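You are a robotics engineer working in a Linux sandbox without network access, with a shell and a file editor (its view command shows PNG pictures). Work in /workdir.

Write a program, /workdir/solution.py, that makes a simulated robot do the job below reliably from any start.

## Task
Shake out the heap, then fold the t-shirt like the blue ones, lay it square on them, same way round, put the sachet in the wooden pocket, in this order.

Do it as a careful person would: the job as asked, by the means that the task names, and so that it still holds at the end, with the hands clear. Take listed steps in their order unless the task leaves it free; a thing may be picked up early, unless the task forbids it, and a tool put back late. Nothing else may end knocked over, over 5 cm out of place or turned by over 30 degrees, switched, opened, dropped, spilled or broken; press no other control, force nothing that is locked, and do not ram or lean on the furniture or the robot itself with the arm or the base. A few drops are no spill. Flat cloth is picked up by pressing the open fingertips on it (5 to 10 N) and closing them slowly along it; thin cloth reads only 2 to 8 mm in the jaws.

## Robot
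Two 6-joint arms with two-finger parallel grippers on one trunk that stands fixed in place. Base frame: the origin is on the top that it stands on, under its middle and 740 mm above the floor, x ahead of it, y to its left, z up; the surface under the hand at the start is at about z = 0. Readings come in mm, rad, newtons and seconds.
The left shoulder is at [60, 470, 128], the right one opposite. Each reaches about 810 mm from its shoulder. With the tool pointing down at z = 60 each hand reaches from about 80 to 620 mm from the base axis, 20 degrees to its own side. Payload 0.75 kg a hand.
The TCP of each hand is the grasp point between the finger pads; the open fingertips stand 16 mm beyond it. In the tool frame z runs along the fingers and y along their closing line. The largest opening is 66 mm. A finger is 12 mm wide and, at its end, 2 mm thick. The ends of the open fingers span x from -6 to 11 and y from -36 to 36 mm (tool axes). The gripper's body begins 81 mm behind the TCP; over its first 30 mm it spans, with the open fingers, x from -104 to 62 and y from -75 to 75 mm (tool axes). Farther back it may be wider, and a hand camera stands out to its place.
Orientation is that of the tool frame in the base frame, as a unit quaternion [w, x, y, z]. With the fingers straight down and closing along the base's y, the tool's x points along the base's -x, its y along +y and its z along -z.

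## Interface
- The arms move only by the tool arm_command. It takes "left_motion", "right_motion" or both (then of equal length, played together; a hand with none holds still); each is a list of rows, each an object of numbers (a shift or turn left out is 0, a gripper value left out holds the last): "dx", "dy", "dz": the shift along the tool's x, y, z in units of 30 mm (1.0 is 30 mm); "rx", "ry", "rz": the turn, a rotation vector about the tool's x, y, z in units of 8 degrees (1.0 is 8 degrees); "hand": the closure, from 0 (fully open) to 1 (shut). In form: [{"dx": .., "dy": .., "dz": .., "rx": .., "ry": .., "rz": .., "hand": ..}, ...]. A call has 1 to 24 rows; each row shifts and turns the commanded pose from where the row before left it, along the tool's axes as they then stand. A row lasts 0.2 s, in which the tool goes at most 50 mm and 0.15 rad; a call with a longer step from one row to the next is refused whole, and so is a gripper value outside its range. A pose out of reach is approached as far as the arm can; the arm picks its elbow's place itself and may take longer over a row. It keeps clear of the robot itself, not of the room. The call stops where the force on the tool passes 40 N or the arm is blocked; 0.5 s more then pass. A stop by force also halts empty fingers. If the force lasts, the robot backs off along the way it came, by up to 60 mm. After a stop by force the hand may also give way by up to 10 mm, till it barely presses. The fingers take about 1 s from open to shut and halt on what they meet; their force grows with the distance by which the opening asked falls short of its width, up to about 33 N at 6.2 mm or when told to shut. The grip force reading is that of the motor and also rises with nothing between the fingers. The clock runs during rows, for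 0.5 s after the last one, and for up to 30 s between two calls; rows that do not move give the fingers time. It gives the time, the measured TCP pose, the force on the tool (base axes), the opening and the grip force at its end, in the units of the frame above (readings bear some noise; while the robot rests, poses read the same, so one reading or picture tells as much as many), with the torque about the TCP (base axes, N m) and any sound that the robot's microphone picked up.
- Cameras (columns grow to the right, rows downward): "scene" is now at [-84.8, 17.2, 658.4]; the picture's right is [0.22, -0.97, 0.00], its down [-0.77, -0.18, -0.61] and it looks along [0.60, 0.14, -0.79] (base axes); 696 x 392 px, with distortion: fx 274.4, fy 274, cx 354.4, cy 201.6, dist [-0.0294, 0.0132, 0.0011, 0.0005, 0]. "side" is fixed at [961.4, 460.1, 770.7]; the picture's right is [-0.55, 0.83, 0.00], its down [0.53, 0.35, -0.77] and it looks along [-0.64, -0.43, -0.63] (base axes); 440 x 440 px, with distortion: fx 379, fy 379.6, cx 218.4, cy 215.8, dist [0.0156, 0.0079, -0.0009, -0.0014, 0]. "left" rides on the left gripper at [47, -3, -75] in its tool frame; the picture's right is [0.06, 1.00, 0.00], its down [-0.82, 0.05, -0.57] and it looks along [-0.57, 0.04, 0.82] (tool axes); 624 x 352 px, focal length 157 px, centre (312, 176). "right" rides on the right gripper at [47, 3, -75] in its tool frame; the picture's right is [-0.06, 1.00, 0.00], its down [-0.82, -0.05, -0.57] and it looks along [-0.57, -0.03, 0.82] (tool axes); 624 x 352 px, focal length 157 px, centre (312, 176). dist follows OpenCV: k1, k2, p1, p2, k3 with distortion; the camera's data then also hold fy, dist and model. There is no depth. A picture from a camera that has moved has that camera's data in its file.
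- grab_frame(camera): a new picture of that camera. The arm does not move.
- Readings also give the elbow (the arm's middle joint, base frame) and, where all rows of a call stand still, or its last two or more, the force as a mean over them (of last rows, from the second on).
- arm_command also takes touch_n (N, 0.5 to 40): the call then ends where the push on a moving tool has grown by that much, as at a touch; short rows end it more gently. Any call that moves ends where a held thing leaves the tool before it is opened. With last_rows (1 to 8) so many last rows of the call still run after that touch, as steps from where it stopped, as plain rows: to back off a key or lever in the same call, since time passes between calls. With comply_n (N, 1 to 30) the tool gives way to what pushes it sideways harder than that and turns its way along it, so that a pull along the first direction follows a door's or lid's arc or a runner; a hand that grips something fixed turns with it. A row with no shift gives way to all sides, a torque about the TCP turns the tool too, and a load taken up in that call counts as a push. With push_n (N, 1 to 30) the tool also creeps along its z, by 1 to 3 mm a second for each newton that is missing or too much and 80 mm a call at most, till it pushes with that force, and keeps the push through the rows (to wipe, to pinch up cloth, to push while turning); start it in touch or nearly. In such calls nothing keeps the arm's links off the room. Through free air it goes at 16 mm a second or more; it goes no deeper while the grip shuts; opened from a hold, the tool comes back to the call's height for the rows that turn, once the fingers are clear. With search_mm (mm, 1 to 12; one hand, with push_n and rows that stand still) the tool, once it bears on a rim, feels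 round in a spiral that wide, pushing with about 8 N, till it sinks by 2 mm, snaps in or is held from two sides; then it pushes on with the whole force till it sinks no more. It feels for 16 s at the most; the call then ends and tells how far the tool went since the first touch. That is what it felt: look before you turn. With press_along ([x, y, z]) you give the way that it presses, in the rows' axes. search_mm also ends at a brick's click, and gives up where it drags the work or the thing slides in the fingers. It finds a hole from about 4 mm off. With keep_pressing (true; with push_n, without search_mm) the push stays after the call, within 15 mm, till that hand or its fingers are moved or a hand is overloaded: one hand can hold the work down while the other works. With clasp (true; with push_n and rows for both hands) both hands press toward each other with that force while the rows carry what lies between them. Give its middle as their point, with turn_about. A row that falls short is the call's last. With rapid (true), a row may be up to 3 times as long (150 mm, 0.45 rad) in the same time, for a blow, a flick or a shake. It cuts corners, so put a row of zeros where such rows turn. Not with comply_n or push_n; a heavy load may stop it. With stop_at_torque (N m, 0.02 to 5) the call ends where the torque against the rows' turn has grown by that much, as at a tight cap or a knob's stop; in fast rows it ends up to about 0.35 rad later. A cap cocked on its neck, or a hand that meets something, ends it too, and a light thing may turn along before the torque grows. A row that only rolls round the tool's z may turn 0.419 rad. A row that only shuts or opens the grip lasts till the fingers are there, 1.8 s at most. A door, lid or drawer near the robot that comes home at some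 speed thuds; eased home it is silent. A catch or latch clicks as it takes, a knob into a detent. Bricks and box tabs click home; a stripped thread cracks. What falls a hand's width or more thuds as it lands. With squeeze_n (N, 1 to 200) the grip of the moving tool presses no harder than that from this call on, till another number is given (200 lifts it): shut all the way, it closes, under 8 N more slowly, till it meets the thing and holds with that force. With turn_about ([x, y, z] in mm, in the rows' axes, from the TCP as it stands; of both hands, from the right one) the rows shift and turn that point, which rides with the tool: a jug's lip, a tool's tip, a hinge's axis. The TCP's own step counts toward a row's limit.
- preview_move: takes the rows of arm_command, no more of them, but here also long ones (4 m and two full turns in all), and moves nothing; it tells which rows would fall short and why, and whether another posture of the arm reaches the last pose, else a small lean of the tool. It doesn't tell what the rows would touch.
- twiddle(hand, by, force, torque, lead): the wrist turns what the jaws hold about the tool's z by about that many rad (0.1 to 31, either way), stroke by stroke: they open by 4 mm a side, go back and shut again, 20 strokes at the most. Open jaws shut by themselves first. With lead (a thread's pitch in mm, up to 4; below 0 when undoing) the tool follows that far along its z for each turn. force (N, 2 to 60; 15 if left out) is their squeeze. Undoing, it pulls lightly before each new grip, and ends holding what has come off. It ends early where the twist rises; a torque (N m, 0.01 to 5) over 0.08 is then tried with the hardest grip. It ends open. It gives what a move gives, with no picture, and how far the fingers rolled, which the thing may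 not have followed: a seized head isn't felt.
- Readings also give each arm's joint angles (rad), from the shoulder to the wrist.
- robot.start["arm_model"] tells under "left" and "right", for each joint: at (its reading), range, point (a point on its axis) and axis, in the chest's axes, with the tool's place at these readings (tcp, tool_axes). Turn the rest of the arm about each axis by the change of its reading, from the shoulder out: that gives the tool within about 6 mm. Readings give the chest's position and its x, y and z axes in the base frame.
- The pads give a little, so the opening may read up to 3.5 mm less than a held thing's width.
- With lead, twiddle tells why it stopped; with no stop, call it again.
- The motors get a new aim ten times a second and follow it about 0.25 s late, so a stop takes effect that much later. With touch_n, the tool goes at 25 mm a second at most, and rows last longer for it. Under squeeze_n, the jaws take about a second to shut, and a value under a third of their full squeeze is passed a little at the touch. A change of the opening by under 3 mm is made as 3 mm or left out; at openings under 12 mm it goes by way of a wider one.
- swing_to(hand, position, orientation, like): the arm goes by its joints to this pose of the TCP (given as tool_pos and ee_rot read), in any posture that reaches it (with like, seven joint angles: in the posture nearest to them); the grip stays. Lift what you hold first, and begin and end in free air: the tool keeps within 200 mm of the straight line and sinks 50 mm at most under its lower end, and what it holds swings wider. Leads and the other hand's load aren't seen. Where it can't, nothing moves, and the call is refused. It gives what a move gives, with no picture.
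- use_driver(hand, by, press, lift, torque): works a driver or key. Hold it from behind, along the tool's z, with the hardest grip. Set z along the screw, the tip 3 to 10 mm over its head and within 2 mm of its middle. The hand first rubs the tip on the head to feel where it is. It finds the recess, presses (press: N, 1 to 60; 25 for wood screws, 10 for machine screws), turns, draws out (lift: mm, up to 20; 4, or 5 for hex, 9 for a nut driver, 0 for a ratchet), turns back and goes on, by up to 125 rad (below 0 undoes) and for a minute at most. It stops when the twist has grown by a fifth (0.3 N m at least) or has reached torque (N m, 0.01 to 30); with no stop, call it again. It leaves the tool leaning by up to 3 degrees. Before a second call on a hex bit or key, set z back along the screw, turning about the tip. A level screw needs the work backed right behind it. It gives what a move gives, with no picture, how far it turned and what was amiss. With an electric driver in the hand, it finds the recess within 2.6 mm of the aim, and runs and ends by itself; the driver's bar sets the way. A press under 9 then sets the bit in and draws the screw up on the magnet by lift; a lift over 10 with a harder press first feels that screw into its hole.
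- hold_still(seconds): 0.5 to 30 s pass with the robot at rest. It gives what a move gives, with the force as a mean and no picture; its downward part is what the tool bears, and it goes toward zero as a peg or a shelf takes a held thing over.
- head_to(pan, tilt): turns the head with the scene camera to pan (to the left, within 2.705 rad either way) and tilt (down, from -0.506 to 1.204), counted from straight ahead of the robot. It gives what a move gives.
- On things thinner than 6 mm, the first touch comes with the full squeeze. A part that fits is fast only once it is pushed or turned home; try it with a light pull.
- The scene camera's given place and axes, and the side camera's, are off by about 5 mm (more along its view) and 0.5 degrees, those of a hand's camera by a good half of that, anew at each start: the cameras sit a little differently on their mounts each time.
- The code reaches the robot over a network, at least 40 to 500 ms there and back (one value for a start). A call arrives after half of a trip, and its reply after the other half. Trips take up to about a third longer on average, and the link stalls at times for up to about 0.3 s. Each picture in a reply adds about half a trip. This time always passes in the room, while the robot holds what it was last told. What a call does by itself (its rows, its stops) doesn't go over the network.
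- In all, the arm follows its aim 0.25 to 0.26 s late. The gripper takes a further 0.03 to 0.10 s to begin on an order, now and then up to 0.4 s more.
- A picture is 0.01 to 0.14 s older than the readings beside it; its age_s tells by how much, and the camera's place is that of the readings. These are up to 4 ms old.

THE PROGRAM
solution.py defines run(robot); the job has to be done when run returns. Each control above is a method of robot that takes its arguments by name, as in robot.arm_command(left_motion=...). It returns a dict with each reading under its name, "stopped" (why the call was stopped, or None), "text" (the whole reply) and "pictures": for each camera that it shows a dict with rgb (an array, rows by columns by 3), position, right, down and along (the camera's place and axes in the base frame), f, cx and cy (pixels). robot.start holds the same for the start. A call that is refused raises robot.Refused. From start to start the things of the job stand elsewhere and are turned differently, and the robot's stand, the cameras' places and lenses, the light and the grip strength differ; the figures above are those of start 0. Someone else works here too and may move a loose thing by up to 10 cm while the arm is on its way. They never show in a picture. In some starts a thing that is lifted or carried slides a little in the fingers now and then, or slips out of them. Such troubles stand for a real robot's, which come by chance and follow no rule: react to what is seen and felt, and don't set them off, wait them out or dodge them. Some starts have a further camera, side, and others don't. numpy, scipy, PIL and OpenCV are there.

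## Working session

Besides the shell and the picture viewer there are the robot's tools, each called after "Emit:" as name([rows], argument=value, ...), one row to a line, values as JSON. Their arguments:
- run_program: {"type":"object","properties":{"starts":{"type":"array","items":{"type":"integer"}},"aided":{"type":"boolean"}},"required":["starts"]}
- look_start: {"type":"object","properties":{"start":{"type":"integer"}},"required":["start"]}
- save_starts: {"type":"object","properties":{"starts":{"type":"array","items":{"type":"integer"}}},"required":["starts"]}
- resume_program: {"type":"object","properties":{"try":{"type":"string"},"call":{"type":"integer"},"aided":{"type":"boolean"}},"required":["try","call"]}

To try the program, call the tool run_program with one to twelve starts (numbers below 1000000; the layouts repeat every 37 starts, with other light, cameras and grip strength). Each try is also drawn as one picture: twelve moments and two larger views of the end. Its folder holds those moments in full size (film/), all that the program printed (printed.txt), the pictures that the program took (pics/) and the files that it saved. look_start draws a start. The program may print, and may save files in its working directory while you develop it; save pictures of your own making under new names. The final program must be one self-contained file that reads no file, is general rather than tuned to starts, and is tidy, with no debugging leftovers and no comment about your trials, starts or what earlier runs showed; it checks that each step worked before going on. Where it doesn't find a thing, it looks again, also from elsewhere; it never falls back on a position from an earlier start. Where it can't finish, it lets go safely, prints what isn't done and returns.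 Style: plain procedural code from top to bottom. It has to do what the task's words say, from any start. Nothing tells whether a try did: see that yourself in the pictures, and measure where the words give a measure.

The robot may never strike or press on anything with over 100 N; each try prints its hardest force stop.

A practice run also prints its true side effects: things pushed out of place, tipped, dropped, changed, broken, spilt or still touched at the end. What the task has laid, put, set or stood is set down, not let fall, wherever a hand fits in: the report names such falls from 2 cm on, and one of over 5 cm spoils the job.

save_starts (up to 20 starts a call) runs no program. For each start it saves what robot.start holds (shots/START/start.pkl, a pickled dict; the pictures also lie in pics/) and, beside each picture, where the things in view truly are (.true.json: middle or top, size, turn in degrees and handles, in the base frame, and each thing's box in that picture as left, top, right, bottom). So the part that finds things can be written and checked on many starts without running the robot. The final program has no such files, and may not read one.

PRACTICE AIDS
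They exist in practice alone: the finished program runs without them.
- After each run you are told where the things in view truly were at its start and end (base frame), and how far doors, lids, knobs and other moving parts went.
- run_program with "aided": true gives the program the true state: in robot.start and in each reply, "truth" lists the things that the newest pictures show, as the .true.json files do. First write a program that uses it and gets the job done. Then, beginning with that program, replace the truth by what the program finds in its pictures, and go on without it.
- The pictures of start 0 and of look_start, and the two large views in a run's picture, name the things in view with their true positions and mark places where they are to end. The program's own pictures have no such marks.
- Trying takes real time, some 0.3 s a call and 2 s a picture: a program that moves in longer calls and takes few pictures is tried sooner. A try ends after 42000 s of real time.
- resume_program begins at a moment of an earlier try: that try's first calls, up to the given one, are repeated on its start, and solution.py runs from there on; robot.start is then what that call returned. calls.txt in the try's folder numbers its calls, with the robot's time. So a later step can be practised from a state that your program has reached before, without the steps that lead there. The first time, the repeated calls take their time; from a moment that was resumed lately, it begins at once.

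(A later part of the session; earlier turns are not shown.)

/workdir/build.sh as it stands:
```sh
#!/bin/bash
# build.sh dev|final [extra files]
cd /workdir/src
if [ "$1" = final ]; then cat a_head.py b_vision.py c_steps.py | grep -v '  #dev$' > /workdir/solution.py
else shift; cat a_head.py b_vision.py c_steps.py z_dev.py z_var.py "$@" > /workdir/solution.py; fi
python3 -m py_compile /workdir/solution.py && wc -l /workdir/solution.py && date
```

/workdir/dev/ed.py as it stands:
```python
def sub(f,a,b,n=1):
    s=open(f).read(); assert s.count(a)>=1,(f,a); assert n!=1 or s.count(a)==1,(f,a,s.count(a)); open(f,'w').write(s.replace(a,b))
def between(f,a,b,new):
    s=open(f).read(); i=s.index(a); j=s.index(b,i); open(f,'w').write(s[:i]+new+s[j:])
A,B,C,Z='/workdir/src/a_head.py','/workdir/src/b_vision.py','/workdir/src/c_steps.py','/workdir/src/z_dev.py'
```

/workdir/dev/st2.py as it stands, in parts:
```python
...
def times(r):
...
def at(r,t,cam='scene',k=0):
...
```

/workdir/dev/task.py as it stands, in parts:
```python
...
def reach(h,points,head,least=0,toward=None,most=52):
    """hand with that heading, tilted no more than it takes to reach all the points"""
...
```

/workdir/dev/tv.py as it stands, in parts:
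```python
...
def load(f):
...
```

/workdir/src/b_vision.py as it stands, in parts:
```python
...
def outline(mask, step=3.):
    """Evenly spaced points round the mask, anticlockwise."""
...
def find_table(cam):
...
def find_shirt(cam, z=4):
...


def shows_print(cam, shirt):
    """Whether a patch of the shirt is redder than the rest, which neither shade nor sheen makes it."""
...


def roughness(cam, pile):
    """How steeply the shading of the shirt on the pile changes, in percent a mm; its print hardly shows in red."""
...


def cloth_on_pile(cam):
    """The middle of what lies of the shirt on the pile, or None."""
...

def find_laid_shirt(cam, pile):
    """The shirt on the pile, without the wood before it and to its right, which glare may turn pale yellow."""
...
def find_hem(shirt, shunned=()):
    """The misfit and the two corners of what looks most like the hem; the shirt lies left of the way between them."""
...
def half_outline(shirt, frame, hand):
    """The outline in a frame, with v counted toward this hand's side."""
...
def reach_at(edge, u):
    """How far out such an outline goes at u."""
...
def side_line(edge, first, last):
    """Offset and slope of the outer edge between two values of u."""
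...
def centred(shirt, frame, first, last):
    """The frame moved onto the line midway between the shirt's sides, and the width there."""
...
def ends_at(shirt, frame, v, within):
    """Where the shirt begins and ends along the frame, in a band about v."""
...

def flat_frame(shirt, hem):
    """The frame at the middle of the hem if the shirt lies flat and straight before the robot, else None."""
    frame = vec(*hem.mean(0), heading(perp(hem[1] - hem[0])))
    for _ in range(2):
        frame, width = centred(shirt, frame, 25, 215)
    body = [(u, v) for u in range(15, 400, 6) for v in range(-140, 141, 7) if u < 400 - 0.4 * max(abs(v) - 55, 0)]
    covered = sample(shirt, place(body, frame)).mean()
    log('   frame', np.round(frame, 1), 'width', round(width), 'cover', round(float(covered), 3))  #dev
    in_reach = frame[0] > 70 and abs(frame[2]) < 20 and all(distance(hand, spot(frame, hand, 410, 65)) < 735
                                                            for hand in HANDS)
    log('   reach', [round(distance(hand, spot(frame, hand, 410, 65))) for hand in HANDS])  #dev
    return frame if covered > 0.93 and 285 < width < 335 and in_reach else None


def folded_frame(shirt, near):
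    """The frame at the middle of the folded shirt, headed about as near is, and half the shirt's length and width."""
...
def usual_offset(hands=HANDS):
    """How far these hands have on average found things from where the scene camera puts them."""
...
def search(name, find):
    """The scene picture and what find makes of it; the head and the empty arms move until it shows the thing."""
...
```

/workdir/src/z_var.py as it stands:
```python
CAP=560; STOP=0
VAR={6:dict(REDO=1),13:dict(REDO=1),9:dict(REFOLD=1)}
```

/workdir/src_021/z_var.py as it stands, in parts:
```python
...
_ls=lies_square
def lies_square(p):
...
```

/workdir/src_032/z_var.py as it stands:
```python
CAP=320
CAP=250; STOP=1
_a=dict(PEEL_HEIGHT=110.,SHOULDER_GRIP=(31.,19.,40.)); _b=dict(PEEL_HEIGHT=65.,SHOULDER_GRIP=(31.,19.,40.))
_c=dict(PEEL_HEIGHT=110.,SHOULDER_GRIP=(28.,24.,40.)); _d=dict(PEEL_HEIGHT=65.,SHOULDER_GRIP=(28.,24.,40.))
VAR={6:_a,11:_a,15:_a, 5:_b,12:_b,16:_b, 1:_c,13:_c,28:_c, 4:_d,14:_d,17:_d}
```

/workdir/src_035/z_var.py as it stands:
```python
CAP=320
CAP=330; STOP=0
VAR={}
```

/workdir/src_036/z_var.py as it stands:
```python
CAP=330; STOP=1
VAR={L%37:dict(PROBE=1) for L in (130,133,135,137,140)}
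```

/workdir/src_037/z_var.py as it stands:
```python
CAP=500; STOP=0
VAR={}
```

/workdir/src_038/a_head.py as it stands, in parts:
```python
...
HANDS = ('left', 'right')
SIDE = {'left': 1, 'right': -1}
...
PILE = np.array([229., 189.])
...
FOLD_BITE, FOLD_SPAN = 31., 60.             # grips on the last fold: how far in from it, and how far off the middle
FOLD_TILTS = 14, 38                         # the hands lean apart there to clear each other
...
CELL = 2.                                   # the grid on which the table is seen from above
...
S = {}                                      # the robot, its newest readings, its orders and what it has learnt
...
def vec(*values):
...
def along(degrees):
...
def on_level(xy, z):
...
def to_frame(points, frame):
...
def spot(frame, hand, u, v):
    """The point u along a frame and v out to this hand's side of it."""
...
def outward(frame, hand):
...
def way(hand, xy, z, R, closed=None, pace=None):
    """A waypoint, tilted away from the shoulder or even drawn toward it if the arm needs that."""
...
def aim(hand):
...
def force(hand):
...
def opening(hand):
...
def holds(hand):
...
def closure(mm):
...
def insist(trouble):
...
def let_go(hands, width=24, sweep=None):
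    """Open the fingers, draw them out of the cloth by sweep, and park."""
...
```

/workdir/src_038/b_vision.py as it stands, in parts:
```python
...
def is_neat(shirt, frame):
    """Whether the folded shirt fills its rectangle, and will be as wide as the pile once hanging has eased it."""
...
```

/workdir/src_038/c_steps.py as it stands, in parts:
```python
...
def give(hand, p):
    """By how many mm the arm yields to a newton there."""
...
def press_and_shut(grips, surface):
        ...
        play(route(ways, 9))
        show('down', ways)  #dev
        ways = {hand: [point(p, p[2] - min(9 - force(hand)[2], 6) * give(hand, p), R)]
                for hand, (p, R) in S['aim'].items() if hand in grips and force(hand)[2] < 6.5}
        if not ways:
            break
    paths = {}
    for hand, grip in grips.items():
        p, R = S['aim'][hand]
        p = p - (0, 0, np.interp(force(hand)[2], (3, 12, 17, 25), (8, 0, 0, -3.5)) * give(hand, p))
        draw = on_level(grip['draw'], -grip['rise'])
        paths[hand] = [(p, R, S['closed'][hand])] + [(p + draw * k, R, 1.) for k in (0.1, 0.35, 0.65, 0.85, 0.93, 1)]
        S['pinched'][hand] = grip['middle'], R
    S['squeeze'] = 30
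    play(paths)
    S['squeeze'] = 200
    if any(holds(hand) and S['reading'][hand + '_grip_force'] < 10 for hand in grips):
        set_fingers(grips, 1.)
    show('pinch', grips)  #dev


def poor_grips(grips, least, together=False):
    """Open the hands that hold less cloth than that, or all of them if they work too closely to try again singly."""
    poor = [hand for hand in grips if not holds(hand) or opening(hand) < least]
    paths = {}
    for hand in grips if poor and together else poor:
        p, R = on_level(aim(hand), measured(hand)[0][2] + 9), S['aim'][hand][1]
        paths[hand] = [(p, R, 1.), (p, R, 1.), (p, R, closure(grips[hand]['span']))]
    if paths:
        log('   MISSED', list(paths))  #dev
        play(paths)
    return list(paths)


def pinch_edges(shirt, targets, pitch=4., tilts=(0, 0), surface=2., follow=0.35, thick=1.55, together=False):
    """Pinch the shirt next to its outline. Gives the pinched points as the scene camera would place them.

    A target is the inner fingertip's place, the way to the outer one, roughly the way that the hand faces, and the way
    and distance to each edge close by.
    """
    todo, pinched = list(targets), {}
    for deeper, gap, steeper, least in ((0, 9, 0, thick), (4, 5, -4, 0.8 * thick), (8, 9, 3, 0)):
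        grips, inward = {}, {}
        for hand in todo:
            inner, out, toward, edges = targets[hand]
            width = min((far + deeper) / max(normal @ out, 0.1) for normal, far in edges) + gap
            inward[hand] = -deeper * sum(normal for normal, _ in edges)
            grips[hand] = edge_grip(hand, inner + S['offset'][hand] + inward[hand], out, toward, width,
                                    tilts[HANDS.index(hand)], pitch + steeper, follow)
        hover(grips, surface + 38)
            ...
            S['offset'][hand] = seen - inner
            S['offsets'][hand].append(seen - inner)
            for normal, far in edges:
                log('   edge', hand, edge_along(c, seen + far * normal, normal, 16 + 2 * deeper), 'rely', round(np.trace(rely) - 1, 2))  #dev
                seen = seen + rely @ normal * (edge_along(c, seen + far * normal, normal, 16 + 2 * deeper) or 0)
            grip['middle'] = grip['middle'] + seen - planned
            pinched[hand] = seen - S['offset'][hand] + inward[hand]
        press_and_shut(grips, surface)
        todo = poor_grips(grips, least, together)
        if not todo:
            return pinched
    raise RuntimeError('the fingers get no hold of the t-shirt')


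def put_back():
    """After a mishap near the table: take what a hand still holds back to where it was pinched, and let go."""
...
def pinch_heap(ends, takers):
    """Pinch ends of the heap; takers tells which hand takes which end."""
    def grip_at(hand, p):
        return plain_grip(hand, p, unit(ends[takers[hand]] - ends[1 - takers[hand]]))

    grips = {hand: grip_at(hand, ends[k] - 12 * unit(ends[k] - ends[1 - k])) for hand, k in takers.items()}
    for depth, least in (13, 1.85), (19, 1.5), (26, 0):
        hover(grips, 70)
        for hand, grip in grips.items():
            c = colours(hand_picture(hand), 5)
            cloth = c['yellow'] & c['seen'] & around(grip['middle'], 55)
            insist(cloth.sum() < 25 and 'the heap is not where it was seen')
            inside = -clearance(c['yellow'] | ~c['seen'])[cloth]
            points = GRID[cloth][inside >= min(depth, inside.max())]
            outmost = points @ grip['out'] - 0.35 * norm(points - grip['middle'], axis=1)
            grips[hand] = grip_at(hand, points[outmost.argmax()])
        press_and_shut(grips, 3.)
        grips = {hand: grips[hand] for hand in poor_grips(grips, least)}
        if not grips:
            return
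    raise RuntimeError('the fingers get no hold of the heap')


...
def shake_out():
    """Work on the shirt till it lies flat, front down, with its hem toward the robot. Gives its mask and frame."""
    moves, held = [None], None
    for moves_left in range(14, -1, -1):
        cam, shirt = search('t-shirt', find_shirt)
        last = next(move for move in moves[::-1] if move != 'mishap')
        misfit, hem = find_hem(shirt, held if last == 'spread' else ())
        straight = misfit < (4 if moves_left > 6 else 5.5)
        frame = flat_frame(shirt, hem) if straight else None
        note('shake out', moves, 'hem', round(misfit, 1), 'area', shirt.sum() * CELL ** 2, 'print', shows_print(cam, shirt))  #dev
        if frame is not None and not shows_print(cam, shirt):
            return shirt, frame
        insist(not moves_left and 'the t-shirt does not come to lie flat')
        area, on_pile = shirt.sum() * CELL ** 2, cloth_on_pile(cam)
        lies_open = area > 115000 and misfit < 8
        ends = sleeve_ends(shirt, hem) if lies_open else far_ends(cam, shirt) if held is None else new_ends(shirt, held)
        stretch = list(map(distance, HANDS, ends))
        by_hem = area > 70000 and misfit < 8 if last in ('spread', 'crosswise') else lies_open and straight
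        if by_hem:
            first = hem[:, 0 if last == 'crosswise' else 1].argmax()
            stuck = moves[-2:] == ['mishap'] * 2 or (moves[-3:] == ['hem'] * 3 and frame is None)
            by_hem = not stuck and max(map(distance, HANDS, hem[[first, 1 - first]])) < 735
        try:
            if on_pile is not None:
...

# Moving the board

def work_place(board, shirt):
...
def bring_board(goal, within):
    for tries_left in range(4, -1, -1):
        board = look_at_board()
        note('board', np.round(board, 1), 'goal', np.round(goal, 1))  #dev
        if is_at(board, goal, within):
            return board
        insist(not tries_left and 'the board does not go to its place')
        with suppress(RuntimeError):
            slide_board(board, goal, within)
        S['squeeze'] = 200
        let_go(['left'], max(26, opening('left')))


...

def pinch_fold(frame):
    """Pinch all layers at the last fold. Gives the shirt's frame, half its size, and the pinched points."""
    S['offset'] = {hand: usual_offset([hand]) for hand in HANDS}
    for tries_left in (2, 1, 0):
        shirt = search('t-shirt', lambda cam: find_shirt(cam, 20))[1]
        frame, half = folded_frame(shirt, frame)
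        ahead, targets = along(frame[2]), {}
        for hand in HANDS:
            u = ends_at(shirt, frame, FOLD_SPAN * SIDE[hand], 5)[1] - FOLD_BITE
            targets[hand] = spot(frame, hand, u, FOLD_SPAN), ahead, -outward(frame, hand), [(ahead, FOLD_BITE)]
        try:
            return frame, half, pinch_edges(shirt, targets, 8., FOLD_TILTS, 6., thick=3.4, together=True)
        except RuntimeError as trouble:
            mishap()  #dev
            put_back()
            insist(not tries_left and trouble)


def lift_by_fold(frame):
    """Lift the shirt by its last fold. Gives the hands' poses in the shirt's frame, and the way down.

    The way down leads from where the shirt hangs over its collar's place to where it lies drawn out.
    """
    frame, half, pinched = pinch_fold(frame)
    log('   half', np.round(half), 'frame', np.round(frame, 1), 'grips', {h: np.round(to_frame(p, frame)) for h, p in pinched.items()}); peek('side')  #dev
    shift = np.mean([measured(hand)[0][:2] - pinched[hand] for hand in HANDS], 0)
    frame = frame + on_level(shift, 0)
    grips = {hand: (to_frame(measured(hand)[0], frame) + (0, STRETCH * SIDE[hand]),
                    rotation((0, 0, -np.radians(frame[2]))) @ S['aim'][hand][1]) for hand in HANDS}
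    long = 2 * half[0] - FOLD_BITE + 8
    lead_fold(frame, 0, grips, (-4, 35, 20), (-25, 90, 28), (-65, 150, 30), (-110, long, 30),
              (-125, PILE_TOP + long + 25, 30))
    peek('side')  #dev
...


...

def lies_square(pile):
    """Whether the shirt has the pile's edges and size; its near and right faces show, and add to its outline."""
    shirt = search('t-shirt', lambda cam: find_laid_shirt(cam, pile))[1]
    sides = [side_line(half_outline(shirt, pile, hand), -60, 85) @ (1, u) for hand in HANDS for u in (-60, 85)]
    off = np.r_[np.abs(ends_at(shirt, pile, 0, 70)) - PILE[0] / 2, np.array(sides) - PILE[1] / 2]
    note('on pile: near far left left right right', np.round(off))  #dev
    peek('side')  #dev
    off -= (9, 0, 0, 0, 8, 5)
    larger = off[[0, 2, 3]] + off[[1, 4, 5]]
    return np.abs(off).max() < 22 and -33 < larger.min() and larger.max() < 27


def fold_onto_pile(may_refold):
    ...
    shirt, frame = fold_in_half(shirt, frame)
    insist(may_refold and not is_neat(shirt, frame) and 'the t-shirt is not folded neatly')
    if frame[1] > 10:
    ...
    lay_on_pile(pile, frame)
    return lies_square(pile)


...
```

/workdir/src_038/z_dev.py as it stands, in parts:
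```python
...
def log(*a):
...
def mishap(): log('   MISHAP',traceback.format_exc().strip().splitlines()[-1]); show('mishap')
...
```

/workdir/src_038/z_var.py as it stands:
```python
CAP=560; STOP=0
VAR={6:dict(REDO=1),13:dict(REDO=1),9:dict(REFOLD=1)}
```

```bash
cd /workdir; python3 - <<'E'
import sys; sys.path.insert(0,'dev')
from ed import *
# letting go never closes the fingers
sub(A,'''        p, R = S['aim'][hand]
        first[hand] = [(p, R, closure(max(14, opening(hand) + 8) if sweep else width))]
        q = p[:2] + (sweep[hand] if sweep else 0)
        ways[hand] = [way(hand, q, p[2] + 8, R, closure(width), 14), way(hand, q, p[2] + 45, R, None, 30),''','''        (p, R), wide = S['aim'][hand], closure(max(width, opening(hand)))
        first[hand] = [(p, R, closure(max(14, opening(hand) + 8)) if sweep else wide)]
        q = p[:2] + (sweep[hand] if sweep else 0)
        ways[hand] = [way(hand, q, p[2] + 8, R, wide, 14), way(hand, q, p[2] + 45, R, None, 30),''')
sub(C,"let_go(['left'], max(26, opening('left')))","let_go(['left'], 26)")
sub(C,"np.interp(force(hand)[2], (3, 12, 17, 25), (8, 0, 0, -3.5)) * give(hand, p))","np.interp(force(hand)[2], (2, 11, 13, 24), (8, 0, 0, -5)) * max(give(hand, p), 0.6))")
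between(C,"def poor_grips(","        p, R = on_level(aim(hand)",'''def poor_grips(grips, least):
    """Open the hands that hold less cloth than that, and name them."""
    paths = {}
    for hand in (hand for hand in grips if not holds(hand) or opening(hand) < least):
''')
sub(C,"thick=1.55, together=False):","thick=1.55, tries=3):")
sub(C,"(8, 9, 3, 0)):","(8, 9, 3, 0))[:tries]:")
sub(C,"poor_grips(grips, least, together)","poor_grips(grips, least)")
between(C,"def pinch_fold(frame):","def lift_by_fold(",'''def pinch_fold(frame):
    """Pinch all layers at the last fold, clear of the sides. Gives the shirt's frame, half its size, and the grips."""
    misses = dict.fromkeys(HANDS, 0)
    for least in 3.4, 3.4, 2.7, 0:
        S['offset'] = {hand: usual_offset([hand]) for hand in HANDS}
        shirt = search('t-shirt', lambda cam: find_shirt(cam, 20))[1]
        frame, half = folded_frame(shirt, frame)
        ahead, targets, tilts = along(frame[2]), {}, vec(*FOLD_TILTS)
        for hand in HANDS:
            side = reach_at(half_outline(shirt, frame, hand), half[0] - FOLD_BITE)
            v = max(min(side - FOLD_BITE, FOLD_SPAN) - 9 * misses[hand], 40)
            u = ends_at(shirt, frame, v * SIDE[hand], 5)[1] - FOLD_BITE
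            targets[hand] = spot(frame, hand, u, v), ahead, -outward(frame, hand), [(ahead, FOLD_BITE)]
            tilts[0] += 0.4 * (FOLD_SPAN - v)
            log('   span', hand, round(v))  #dev
        try:
            return frame, half, pinch_edges(shirt, targets, 8., tilts, 6., thick=least, tries=1)
        except RuntimeError as trouble:
            mishap()  #dev
            misses = {hand: count + (not holds(hand)) for hand, count in misses.items()}
            put_back()
            insist(not least and trouble)


''')
sub(C,"for moves_left in range(14, -1, -1):","for moves_left in range(15, -1, -1):")
sub(C,'''        straight = misfit < (4 if moves_left > 6 else 5.5)
''','''        area, on_pile = shirt.sum() * CELL ** 2, cloth_on_pile(cam)
        straight = misfit < 4 and area > 132000 if moves_left > 3 else misfit < 5.5
''')
sub(C,'''        area, on_pile = shirt.sum() * CELL ** 2, cloth_on_pile(cam)
        lies_open''','''        lies_open''')
sub(C,'''# Moving the board
''','''def is_neat(frame):
    """Whether the folded shirt shows its front, fills its rectangle, and is about as wide as the pile."""
    cam, shirt = search('t-shirt', find_shirt)
    box = np.ptp(to_frame(outline(shirt), frame), axis=0)
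    width = 2 * folded_frame(shirt, frame)[1][1]
    log('   neat', round(shirt.sum() * CELL ** 2 / box.prod(), 2), round(width), shows_print(cam, shirt))  #dev
    return shows_print(cam, shirt) and shirt.sum() * CELL ** 2 > 0.81 * box.prod() and -24 < width - PILE[1] < 15


# Moving the board
''')
sub(C,"not is_neat(shirt, frame)","not is_neat(frame)")
sub(C,'''def lies_square(pile):
    """Whether the shirt has the pile's edges and size; its near and right faces show, and add to its outline."""
    shirt = search('t-shirt', lambda cam: find_laid_shirt(cam, pile))[1]''','''def lies_square(pile, roughest):
    """Whether the shirt is smooth and has the pile's edges and size; its near and right faces add to its outline."""
    cam, shirt = search('t-shirt', lambda cam: find_laid_shirt(cam, pile))''')
sub(C,"right right', np.round(off))","right right', np.round(off), 'rough', round(roughness(cam, pile), 2))")
sub(C,"and -33 < larger.min() and larger.max() < 27","and -33 < larger.min() and larger.max() < 27 and roughness(cam, pile) < roughest")
sub(C,"return lies_square(pile)","return lies_square(pile, 0.65 if may_refold else 0.9)")
sub(Z,"def lies_square(pile):\n    r=_ls(pile)","def lies_square(*a):\n    r=_ls(*a)")
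E
echo 'CAP=330; STOP=0
VAR={}' > src/z_var.py; ./build.sh dev; cd runs; cat > ../dev/slv.py <<'E'
"""slv.py runs: flat stage measures against the result on the pile"""
import sys,glob,re,os; sys.path.insert(0,'/workdir/dev'); sys.path.insert(0,'/workdir')
from tv import load
import numpy as np, cv2, solution as m
from st2 import times, at
from multiprocessing import Pool
def f(r):
    L=open(r+'/log.txt').read(); m.S['table']=m.find_table(load([f for t,f in times(r) if 'scene' in f and t>1][0]))
    a=re.search(r"== ([\d.]+) sides waist",L); b=re.search(r"== ([\d.]+) on pile",L)
    if not(a and b) or len(re.findall('packet',L[:b.start()]))>1: return
    cam=load(at(r,float(a[1]))); sh=m.find_shirt(cam); mis,hem=m.find_hem(sh); fr=m.flat_frame(sh,hem)
    if fr is None: return
    E=[m.half_outline(sh,fr,h) for h in m.HANDS]; reach=[e[e[:,0]>235,1].max() for e in E]; w=m.centred(sh,fr,25,215)[1]
    pile=np.array(re.findall(r'hang pile \[([^\]]*)\]',L)[0].split(),float); c2=load(at(r,float(b[1]))); shirt=m.find_laid_shirt(c2,pile)
    sides = [m.side_line(m.half_outline(shirt, pile, hand), -60, 85) @ (1, u) for hand in m.HANDS for u in (-60, 85)]
    return min(reach),f"{r[:3]} {r[-3:]} reach {reach[0]:.0f} {reach[1]:.0f} width {w:.0f} area {sh.sum()*4} mis {mis:.1f} -> rough {m.roughness(c2,pile):.2f} larger {sides[0]+sides[2]-197:.0f} {sides[1]+sides[3]-194:.0f}"
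with Pool(8) as P:
    for x in sorted(x for x in P.map(f,sys.argv[1:]) if x): print(x[1])
E
python3 ../dev/slv.py 035_* 036_* 037_* 038_*
```

```text
1694 /workdir/solution.py
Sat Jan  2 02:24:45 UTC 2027
037 151 reach 177 214 width 315 area 139364 mis 2.7 -> rough 0.27 larger 29 17
036 178 reach 181 206 width 311 area 138644 mis 3.3 -> rough 0.28 larger 22 -23
036 129 reach 213 184 width 305 area 132132 mis 3.3 -> rough 0.35 larger 5 -31
037 149 reach 244 187 width 320 area 144320 mis 2.9 -> rough 1.22 larger 13 -6
035 140 reach 239 189 width 316 area 142448 mis 3.1 -> rough 0.24 larger 14 -8
035 178 reach 191 224 width 311 area 140444 mis 3.1 -> rough 0.42 larger 39 15
035 129 reach 220 192 width 306 area 134416 mis 2.7 -> rough 0.38 larger 49 8
035 133 reach 227 193 width 304 area 137432 mis 2.8 -> rough 0.54 larger 18 -8
037 148 reach 199 194 width 303 area 131096 mis 4.1 -> rough 1.28 larger 96 14
038 163 reach 219 195 width 316 area 143060 mis 3.7 -> rough 0.24 larger 11 8
038 156 reach 236 195 width 316 area 142728 mis 3.2 -> rough 0.33 larger 12 -11
038 155 reach 216 196 width 318 area 141640 mis 1.6 -> rough 0.30 larger -4 -9
038 161 reach 197 213 width 317 area 141280 mis 2.8 -> rough 0.41 larger 15 1
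035 134 reach 235 199 width 322 area 144456 mis 2.7 -> rough 0.36 larger 26 -7
035 130 reach 232 200 width 315 area 141104 mis 2.7 -> rough 0.35 larger 2 -18
036 140 reach 236 204 width 311 area 142824 mis 3.4 -> rough 0.46 larger -5 -42
037 150 reach 226 205 width 317 area 141200 mis 1.9 -> rough 0.79 larger -13 -30
035 138 reach 210 205 width 322 area 145652 mis 2.9 -> rough 0.17 larger 30 -2
036 133 reach 219 209 width 314 area 137780 mis 2.0 -> rough 0.43 larger -7 -35
035 137 reach 226 209 width 319 area 147236 mis 1.9 -> rough 0.33 larger 13 -11
036 130 reach 219 209 width 316 area 141704 mis 2.3 -> rough 0.31 larger 4 -17
037 143 reach 210 235 width 318 area 145076 mis 2.0 -> rough 0.32 larger 40 13
037 142 reach 211 215 width 319 area 144696 mis 1.7 -> rough 0.53 larger 30 26
035 131 reach 234 212 width 321 area 145184 mis 3.0 -> rough 0.18 larger 30 8
036 132 reach 241 215 width 312 area 144556 mis 2.9 -> rough 0.36 larger 1 -7
037 144 reach 230 216 width 320 area 145188 mis 2.7 -> rough 0.05 larger 8 -0
035 132 reach 236 218 width 318 area 144736 mis 2.1 -> rough 0.34 larger 39 14
037 153 reach 223 218 width 317 area 143784 mis 2.2 -> rough 0.57 larger 11 -16
038 160 reach 218 225 width 323 area 148912 mis 2.7 -> rough 0.70 larger 17 11
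038 159 reach 219 240 width 316 area 145352 mis 3.2 -> rough 0.17 larger 10 -10
036 134 reach 247 220 width 322 area 149352 mis 2.7 -> rough 0.24 larger -1 -16
036 138 reach 228 222 width 315 area 147300 mis 2.9 -> rough 0.25 larger 11 4
036 135 reach 230 224 width 315 area 146712 mis 2.4 -> rough 0.26 larger 5 -24
036 136 reach 225 243 width 318 area 148888 mis 2.1 -> rough 0.44 larger -1 -14
038 154 reach 240 230 width 314 area 147060 mis 2.7 -> rough 0.18 larger 5 -12
038 162 reach 232 232 width 307 area 142988 mis 3.4 -> rough 0.24 larger 8 -11
035 135 reach 233 232 width 320 area 148516 mis 2.6 -> rough 0.18 larger 14 -2
038 164 reach 233 242 width 318 area 150600 mis 2.2 -> rough 0.37 larger 19 3
037 146 reach 245 235 width 321 area 154012 mis 2.7 -> rough 0.34 larger 33 3
037 145 reach 235 243 width 319 area 148552 mis 2.7 -> rough 0.22 larger 2 -4
036 137 reach 245 237 width 321 area 150800 mis 1.8 -> rough 0.44 larger 8 -11
037 152 reach 242 238 width 323 area 152088 mis 1.9 -> rough 0.19 larger 14 -2
037 147 reach 248 242 width 322 area 152024 mis 2.2 -> rough 0.34 larger 14 2
035 136 reach 243 243 width 320 area 151284 mis 2.6 -> rough 0.26 larger 10 -10
```

```bash
cd /workdir; python3 - <<'E'
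import sys; sys.path.insert(0,'dev')
from ed import *
sub(B,'''def flat_frame(shirt, hem):
    """The frame at the middle of the hem if the shirt lies flat and straight before the robot, else None."""''','''def flat_frame(shirt, hem, least_reach):
    """The frame at the middle of the hem if the shirt lies flat and straight with its sleeves out, else None."""''')
sub(B,'''    log('   frame', np.round(frame, 1), 'width', round(width), 'cover', round(float(covered), 3))  #dev
''','''    sleeves = min(half_outline(shirt, frame, hand)[:, 1].max() for hand in HANDS)
    log('   frame', np.round(frame, 1), 'width', round(width), 'cover', round(float(covered), 3), 'sleeves', round(sleeves))  #dev
''')
sub(B,"285 < width < 335 and in_reach","285 < width < 335 and sleeves > least_reach and in_reach")
sub(C,"flat_frame(shirt, hem) if straight","flat_frame(shirt, hem, 194 if moves.count('hem') < 3 and moves_left > 6 else 0) if straight")
E
sed -i 's/m.flat_frame(sh,hem)/m.flat_frame(sh,hem,0)/' dev/slv.py; ./build.sh dev; K=unreach,STOP,MISHAP,Trace,span python3 dev/dry7.py 7 30; echo; X='FOLD_BITE_=0
_ra=reach_at
def reach_at(e,u):
    import inspect
    return 60 if inspect.stack()[1].function=="pinch_fold" else _ra(e,u)' K=unreach,STOP,MISHAP,Trace,"span l" python3 dev/dry7.py 6 12 27 35
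```

```text
1695 /workdir/solution.py
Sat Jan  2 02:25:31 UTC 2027
== 7 t=439 ['put_in_pocket:439'] {'pile': (10, 'lift_by_fold', 358), 'table': (29, 'lift_by_fold', 359), 'pole': (46, 'fold_shoulders', 110), 'hands': (90, 'spread_heap', 11), 'hands:fold_edges': (64, 289), 'hands:fold_shoulders': (5, 328), 'hands:lift_by_fold': (28, 354), 'hands:lead_fold': (39, 360)}
       hem span 141 of 157
       MISHAP RuntimeError: the t-shirt is not folded neatly
       hem span 141 of 157
       MISHAP RuntimeError: the t-shirt is not folded neatly
       hem span 141 of 157
       span left 59
== 30 t=465 ['put_in_pocket:465'] {'pile': (10, 'lift_by_fold', 378), 'table': (27, 'lift_by_fold', 347), 'pole': (28, 'fold_shoulders', 110), 'hands': (110, 'spread_heap', 11), 'hands:fold_edges': (43, 312), 'hands:fold_shoulders': (2, 329), 'hands:lift_by_fold': (24, 375), 'hands:lead_fold': (34, 381)}
       hem span 141 of 157
       MISHAP RuntimeError: the t-shirt is not folded neatly
       hem span 141 of 157
       MISHAP RuntimeError: the t-shirt is not folded neatly
       hem span 141 of 157
       span left 59

== 6 t=438 ['put_in_pocket:438'] {'pile': (3, 'lift_by_fold', 357), 'table': (29, 'lift_by_fold', 358), 'pole': (38, 'fold_shoulders', 110), 'hands': (89, 'spread_heap', 11), 'hands:fold_edges': (65, 289), 'hands:fold_shoulders': (3, 329), 'hands:lift_by_fold': (15, 353), 'hands:lead_fold': (25, 359)}
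       MISHAP RuntimeError: the t-shirt is not folded neatly
       MISHAP RuntimeError: the t-shirt is not folded neatly
       span left 40
== 12 t=439 ['put_in_pocket:438'] {'pile': (10, 'lift_by_fold', 358), 'table': (29, 'lift_by_fold', 359), 'pole': (44, 'fold_shoulders', 110), 'hands': (79, 'spread_heap', 11), 'hands:fold_edges': (64, 61), 'hands:fold_shoulders': (10, 100), 'hands:lift_by_fold': (14, 354), 'hands:lead_fold': (24, 360)}
       MISHAP RuntimeError: the t-shirt is not folded neatly
       MISHAP RuntimeError: the t-shirt is not folded neatly
       span left 40
== 27 t=442 ['put_in_pocket:442'] {'pile': (2, 'lift_by_fold', 358), 'table': (16, 'spread_heap', 8), 'pole': (47, 'fold_shoulders', 339), 'hands': (114, 'spread_heap', 123), 'hands:fold_edges': (65, 62), 'hands:fold_shoulders': (2, 329), 'hands:lift_by_fold': (15, 356), 'hands:lead_fold': (25, 361)}
       MISHAP RuntimeError: the t-shirt is not folded neatly
       MISHAP RuntimeError: the t-shirt is not folded neatly
       span left 40
== 35 t=440 ['put_in_pocket:439'] {'pile': (1, 'lift_by_fold', 357), 'table': (28, 'lift_by_fold', 359), 'pole': (53, 'fold_shoulders', 338), 'hands': (92, 'spread_heap', 11), 'hands:fold_edges': (65, 289), 'hands:fold_shoulders': (1, 100), 'hands:lift_by_fold': (16, 354), 'hands:lead_fold': (25, 360)}
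       MISHAP RuntimeError: the t-shirt is not folded neatly
       MISHAP RuntimeError: the t-shirt is not folded neatly
       span left 40
```

```bash
cd /workdir; ls; cat build.sh; wc -l src/*; cat src/z_var.py; ls runs | tail -5
```

```text
__pycache__
build.sh
dev
pics
runs
shots
solution.py
src
src_020
src_021
src_023
src_025
src_027
src_032
src_035
src_036
src_037
src_038
src_C
start0
view
#!/bin/bash
# build.sh dev|final [extra files]
cd /workdir/src
if [ "$1" = final ]; then cat a_head.py b_vision.py c_steps.py | grep -v '  #dev$' > /workdir/solution.py
else shift; cat a_head.py b_vision.py c_steps.py z_dev.py z_var.py "$@" > /workdir/solution.py; fi
python3 -m py_compile /workdir/solution.py && wc -l /workdir/solution.py && date
  355 src/a_head.py
  474 src/b_vision.py
  796 src/c_steps.py
   14 src/x_exp.py
   29 src/x_short.py
   68 src/z_dev.py
    2 src/z_var.py
 1738 total
CAP=330; STOP=0
VAR={}
038_start161
038_start162
038_start163
038_start164
038_start165
```

```bash
cd /workdir; cat src/a_head.py
```

```text
"""Shake out a t-shirt, fold it, lay it on its pile and put the sachet in the wooden pocket.

Both hands spread the heap, take the shirt by its hem, shake it and lay it out front down. They fold in its sides and
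carry the shoulders over the hem. Only one arm reaches the pile, so the board under it is slid nearer while both hands
lift the folded shirt onto the pile, and is then slid back. The sachet comes last.

Lengths are in mm and headings in degrees. A frame is (x, y, heading) on the table; in it, u runs along the heading
and v to its left. A hand's place is that of its fingertips. A step that fails raises RuntimeError with the reason.
"""
import re
from contextlib import suppress

import cv2
import numpy as np
from numpy.linalg import norm
from scipy import ndimage, optimize
from scipy.spatial.transform import Rotation

HANDS = ('left', 'right')
SIDE = {'left': 1, 'right': -1}
SHOULDER = {'left': np.array([60., 470., 128.]), 'right': np.array([60., -470., 128.])}
UPPER_ARM, FOREARM, WRIST_TO_TIP, TCP_TO_TIP = 305.9, 300., 216., 16.
FULL_OPENING = 66.
FAST = 95.                                  # mm a row, in free air
SHORTFALL = r'(left|right) hand out of reach.*?\(row (\d+).*?short by ([\d.]+) mm and ([\d.]+) rad'

SHIRT_WIDTH = 316.
PILE = np.array([229., 189.])
PILE_TOP = 50.
BOARD = np.array([340., 230.])
BOARD_TOP, POCKET_FLOOR = 6., 8.
BOARD_MIDDLE, PILE_MIDDLE = 129., 177.      # how far these lie beyond the middle of the pocket

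HEM_GRIP = 17., 21., 72.                    # grips on corners: how far in from the end and the side, and how slanting
SHOULDER_GRIP = 31., 19., 40.
FOLD_BITE, FOLD_SPAN = 31., 60.             # grips on the last fold: how far in from it, and how far off the middle
FOLD_TILTS = 14, 38                         # the hands lean apart there to clear each other
WAIST_LINE, CUFF_LINE = 83., 67.            # how far off the middle the sides are folded
LANDING = np.array([-17., 5.])              # where the shoulders are set down, from the middle of the hem
PEEL_HEIGHT = 110.                          # how high they are carried
STRETCH = 6.                                # how far each hand draws outward to keep the cloth between them taut
CUFF = np.array([281., 232.])               # where a cuff is on the flat shirt, from the middle of the hem

CELL = 2.                                   # the grid on which the table is seen from above
ORIGIN = np.array([-100., -700.])
GRID = np.stack(np.meshgrid(np.arange(-100, 880, CELL), np.arange(-700, 700, CELL)), -1)

S = {}                                      # the robot, its newest readings, its orders and what it has learnt


# Geometry

def vec(*values):
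    return np.array(values, float)


def unit(v):
    return v / max(norm(v), 1e-9)


def perp(v):
    return vec(-v[1], v[0])


def along(degrees):
    return vec(np.cos(np.radians(degrees)), np.sin(np.radians(degrees)))


def heading(v):
    return float(np.degrees(np.arctan2(v[1], v[0])))


def on_level(xy, z):
    xy = np.asarray(xy, float)[..., :2]
    return np.concatenate([xy, np.full(xy.shape[:-1] + (1,), float(z))], -1)


def place(points, frame):
    """Points given in a frame, on the table."""
    points = np.asarray(points, float)
    return frame[:2] + points[..., :1] * along(frame[2]) + points[..., 1:2] * perp(along(frame[2]))


def to_frame(points, frame):
    return (points[..., :2] - frame[:2]) @ np.column_stack([along(frame[2]), perp(along(frame[2]))])


def spot(frame, hand, u, v):
    """The point u along a frame and v out to this hand's side of it."""
    return place((u, v * SIDE[hand]), frame)


def outward(frame, hand):
    return perp(along(frame[2])) * SIDE[hand]


def rotation(vector):
    return Rotation.from_rotvec(vector).as_matrix()


def turn_from(a, b):
    return Rotation.from_matrix(a.T @ b).as_rotvec()


def blend(a, b, share):
    return a @ rotation(share * turn_from(a, b))


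def tipped(R, toward, degrees):
    """The orientation R with its fingers swung toward a heading."""
    return rotation(on_level(perp(along(toward)), 0) * -np.radians(degrees)) @ R


def facing(head, tilt=0.):
    """A hand whose fingers close across that heading and lean that far toward it."""
    return tipped(np.column_stack([on_level(-along(head), 0), on_level(perp(along(head)), 0), (0, 0, -1)]), head, tilt)


# What the arms reach

def bearing(hand, p):
    return heading(p[:2] - SHOULDER[hand][:2])


def distance(hand, p):
    return norm(p[..., :2] - SHOULDER[hand][:2], axis=-1)


def joints(hand, p, R):
    """The joint angles with the elbow up, or None if the arm is too short."""
    wrist = p - WRIST_TO_TIP * R[:, 2] - SHOULDER[hand]
    bend = (wrist @ wrist - UPPER_ARM ** 2 - FOREARM ** 2) / (2 * UPPER_ARM * FOREARM)
    if abs(bend) > 1:
        return None
    pan, elbow = np.arctan2(wrist[1], wrist[0]), np.arccos(bend)
    lean = np.arctan2(norm(wrist[:2]), wrist[2]) - np.arctan2(FOREARM * np.sin(elbow), UPPER_ARM + FOREARM * bend)
    M = (rotation((0, 0, pan)) @ rotation((0, lean + elbow, 0))).T @ R
    return vec(pan, lean - 0.197, elbow + 0.197, np.arctan2(M[1, 2], M[0, 2]), np.arccos(np.clip(M[2, 2], -1, 1)),
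               np.arctan2(M[2, 1], -M[2, 0]))


def reaches(hand, p, R):
    q = joints(hand, p, R)
    return q is not None and (q[1:] > (-1.7, 0.72, -2.8, 0.15, -2.95)).all() \
        and (q[1:] < (1.17, 2.9, 2.8, 2.12, 2.95)).all()


def leaning(hand, points, head, wish=0, pitch=(0, 0), most=56):
    """A hand with that heading, tilted as nearly as wished as lets it reach all the points."""
    for tilt in sorted(range(0, most + 1, 2), key=lambda tilt: max(tilt - wish, 3 * (wish - tilt))):
        R = tipped(facing(head, tilt), *pitch)
        if all(reaches(hand, p, R) for p in points):
            break
    else: log('   no reach', hand, np.round(points))  #dev
    return R


def laying(hand, frame, yaw, tilt, pitch):
    """A hand that holds a near corner of cloth which lies along the frame."""
    return tipped(facing(frame[2] - (90 + yaw) * SIDE[hand], tilt), frame[2] - yaw * SIDE[hand], pitch)


def point(xy, z, R, closed=None, pace=None):
    """A waypoint; without a closure the fingers stay as they are."""
    return on_level(xy, z), R, closed, pace


def way(hand, xy, z, R, closed=None, pace=None):
    """A waypoint, tilted away from the shoulder or even drawn toward it if the arm needs that."""
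    outwards = bearing(hand, xy)
    poses = ((on_level(xy[:2] - nearer * along(outwards), z), tipped(R, outwards, tilt))
             for nearer in range(0, 60, 6) for tilt in range(0, 80, 2))
    return *next((pose for pose in poses if reaches(hand, *pose)), (on_level(xy, z), R)), closed, pace


def aloft(hand, xy, z, tilt):
    """A waypoint with the hand pointing away from its shoulder."""
    return point(xy, z, leaning(hand, [on_level(xy, z)], bearing(hand, xy), tilt, most=88))


def raised(hand, z, pace=None):
    p, R = S['aim'][hand]
    return way(hand, p, max(p[2], z), R, None, pace)


def parked(hand, x=200, y=420):
    return point((x, y * SIDE[hand]), 265, facing(-25 * SIDE[hand], 20), None, FAST)


# Moving

def measured(hand):
    w, x, y, z = S['reading'][hand + '_ee_rot']
    R = Rotation.from_quat([x, y, z, w]).as_matrix()
    return S['reading'][hand + '_tool_pos'] + TCP_TO_TIP * R[:, 2], R


def aim(hand):
    return S['aim'][hand][0]


def lag(hand):
    """Where the soft arm has got to, less where it was sent."""
    return measured(hand)[0] - aim(hand)


def force(hand):
    return vec(*S['reading'][hand + '_force'])


def opening(hand):
    return S['reading'][hand + '_gripper_width']


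def holds(hand):
    return S['closed'][hand] == 1 and opening(hand) > 0.35


def closure(mm):
    return float(np.clip(1 - mm / FULL_OPENING, 0, 1))


def rows_for(hand, path):
    """The rows that lead a hand through a list of (place, orientation, closure), and whether they are rapid."""
    rows, rapid = [], False
    for p, R, closed in path:
        p0, R0 = S['aim'][hand]
        shift, turn = R0.T @ (p - p0 - TCP_TO_TIP * (R - R0)[:, 2]), turn_from(R0, R)
        rapid = rapid or norm(shift) > 49.5 or norm(turn) > 0.148
        values = *shift / 30, *np.degrees(turn) / 8, closed
        rows.append(dict(zip(('dx', 'dy', 'dz', 'rx', 'ry', 'rz', 'hand'), map(float, values))))
        S['aim'][hand], S['closed'][hand] = (p, R), closed
    return rows, rapid


def play(paths, **options):
    """Play the hands' paths together; gives the reason if they were cut short. A row may fall a little short."""
    count, done = max(map(len, paths.values())), 0
    paths = {hand: (path + path[-1:] * count)[:count] for hand, path in paths.items()}
    while done < count:
        call = dict(options)
        for hand, path in paths.items():
            call[hand + '_motion'], rapid = rows_for(hand, path[done:done + 24])
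            if rapid:
                call['rapid'] = True
            if S['told'][hand] != S['squeeze']:
                call['squeeze_n'] = S['told'][hand] = S['squeeze']
        S['reading'] = S['robot'].arm_command(**call)
        stopped, text = S['reading']['stopped'], S['reading']['text']
        if not stopped and 'out of reach' not in text:
            done += 24
            continue
        log('   STOPPED', S['reading']['time_s'], stopped, [l for l in text.splitlines() if 'out of reach' in l])  #dev
        S['aim'].update({hand: measured(hand) for hand in paths})
        S['adrift'].update(paths)
        short = {hand: vec(*map(float, figures)) for hand, *figures in re.findall(SHORTFALL, text)}
        if stopped or not short:
            return stopped or 'a place is out of reach'
        done += int(min(row for row, _, _ in short.values()))
        for hand, path in paths.items():
            (p, R, _), (q, Q), (_, mm, angle) = path[done - 1], measured(hand), short.get(hand, (0, 0, 0))
            S['aim'][hand] = p + mm * unit(q - p), R @ rotation(angle * unit(turn_from(R, Q)))
        if any(mm > 15 or angle > 0.15 for _, mm, angle in short.values()):
            return 'a place is out of reach'
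    return None


def wrist_turn(hand, a, b):
    """The turn from waypoint a to b, the long way round where the short one passes the wrist's stop."""
    turn, qa, qb = turn_from(a[1], b[1]), joints(hand, *a[:2]), joints(hand, *b[:2])
    if qa is not None and qb is not None and abs(turn[2]) > 1 and abs(qb[5] - qa[5] - turn[2]) > 4:
        return turn * (1 - 2 * np.pi / norm(turn))
    return turn


def route(ways, pace=45., spin=0.14):
    """Cut equally long lists of waypoints into rows, so that the hands pass them together."""
    now = {hand: (*S['aim'][hand], S['closed'][hand]) for hand in ways}
    paths = {hand: [] for hand in ways}
    for leg in zip(*ways.values()):
        step = min(goal[3] or pace for goal in leg)
        goals = {hand: (p, R, now[hand][2] if closed is None else closed) for hand, (p, R, closed, _) in zip(ways, leg)}
        [log('   unreachable?', h, np.round(g[0]), joints(h, *g[:2])) for h, g in goals.items() if not reaches(h, *g[:2])]  #dev
        turns = {hand: wrist_turn(hand, now[hand], goals[hand]) for hand in ways}
        count = int(np.ceil(max(1, *(norm(goals[hand][0] - now[hand][0]) / step for hand in ways),
                                *(norm(turn) / spin / max(1, step / 50) for turn in turns.values()))))
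        for hand, (p, _, closed) in goals.items():
            p0, R0, _ = now[hand]
            paths[hand] += [(p0 + (p - p0) * k, R0 @ rotation(turns[hand] * k), closed)
                            for k in np.arange(1, count + 1) / count]
        now = goals
    return paths


def insist(trouble):
    if trouble:
        raise RuntimeError(trouble)


def go(ways, pace=45., spin=0.14):
    insist(play(route(ways, pace, spin)))


def carry(ways, pace=45.):
    """Move hands that hold something, and check that they still do."""
    go(ways, pace)
    insist(not all(map(holds, ways)) and 'a hand lost what it held')


def set_fingers(hands, closed, rows=1):
    play({hand: [(*S['aim'][hand], k) for k in np.linspace(S['closed'][hand], closed, rows + 1)[1:]] for hand in hands})


def park(hands, *where):
    """Take open hands up and out of the picture."""
    for _ in range(3):
        if not play(route({hand: [raised(hand, 150, FAST), parked(hand, *where)] for hand in hands})):
            return


def reset_aims():
    """Rows count from the last order, which a stop leaves uncertain; a swing of the parked hand makes it known."""
    robot = S['robot']
    for hand in [hand for hand in S['adrift'] if aim(hand)[2] > 200]:
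        p, R = parked(hand)[:2]
        with suppress(robot.Refused):
            S['reading'] = robot.swing_to(hand=hand, position=(p - TCP_TO_TIP * R[:, 2]).tolist(),
                                          orientation=np.roll(Rotation.from_matrix(R).as_quat(), 1).tolist(),
                                          like=list(map(float, robot.start[hand + '_joint angles'])))
            S['aim'][hand] = measured(hand) if S['reading']['stopped'] else (p, R)
            log('   reset', hand, np.round(lag(hand)), S['reading'][hand + '_joint angles'])  #dev
        S['adrift'].remove(hand)


def let_go(hands, width=24, sweep=None):
    """Open the fingers, draw them out of the cloth by sweep, and park."""
    first, ways = {}, {}
    for hand in hands:
        (p, R), wide = S['aim'][hand], closure(max(width, opening(hand)))
        first[hand] = [(p, R, closure(max(14, opening(hand) + 8)) if sweep else wide)]
        q = p[:2] + (sweep[hand] if sweep else 0)
        ways[hand] = [way(hand, q, p[2] + 8, R, wide, 14), way(hand, q, p[2] + 45, R, None, 30),
                      way(hand, q - 25 * along(bearing(hand, q)), max(125, p[2] + 60), R, None, FAST), parked(hand)]
    if play({hand: first[hand] + rest for hand, rest in route(ways).items()}):
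        park(hands)


def shake(times):
    paths = {}
    for hand in HANDS:
        p, R = S['aim'][hand]
        paths[hand] = ([(p - (0, 0, 80), R, 1.)] * 2 + [(p, R, 1.)] * 2) * times
    insist(play(paths))
```

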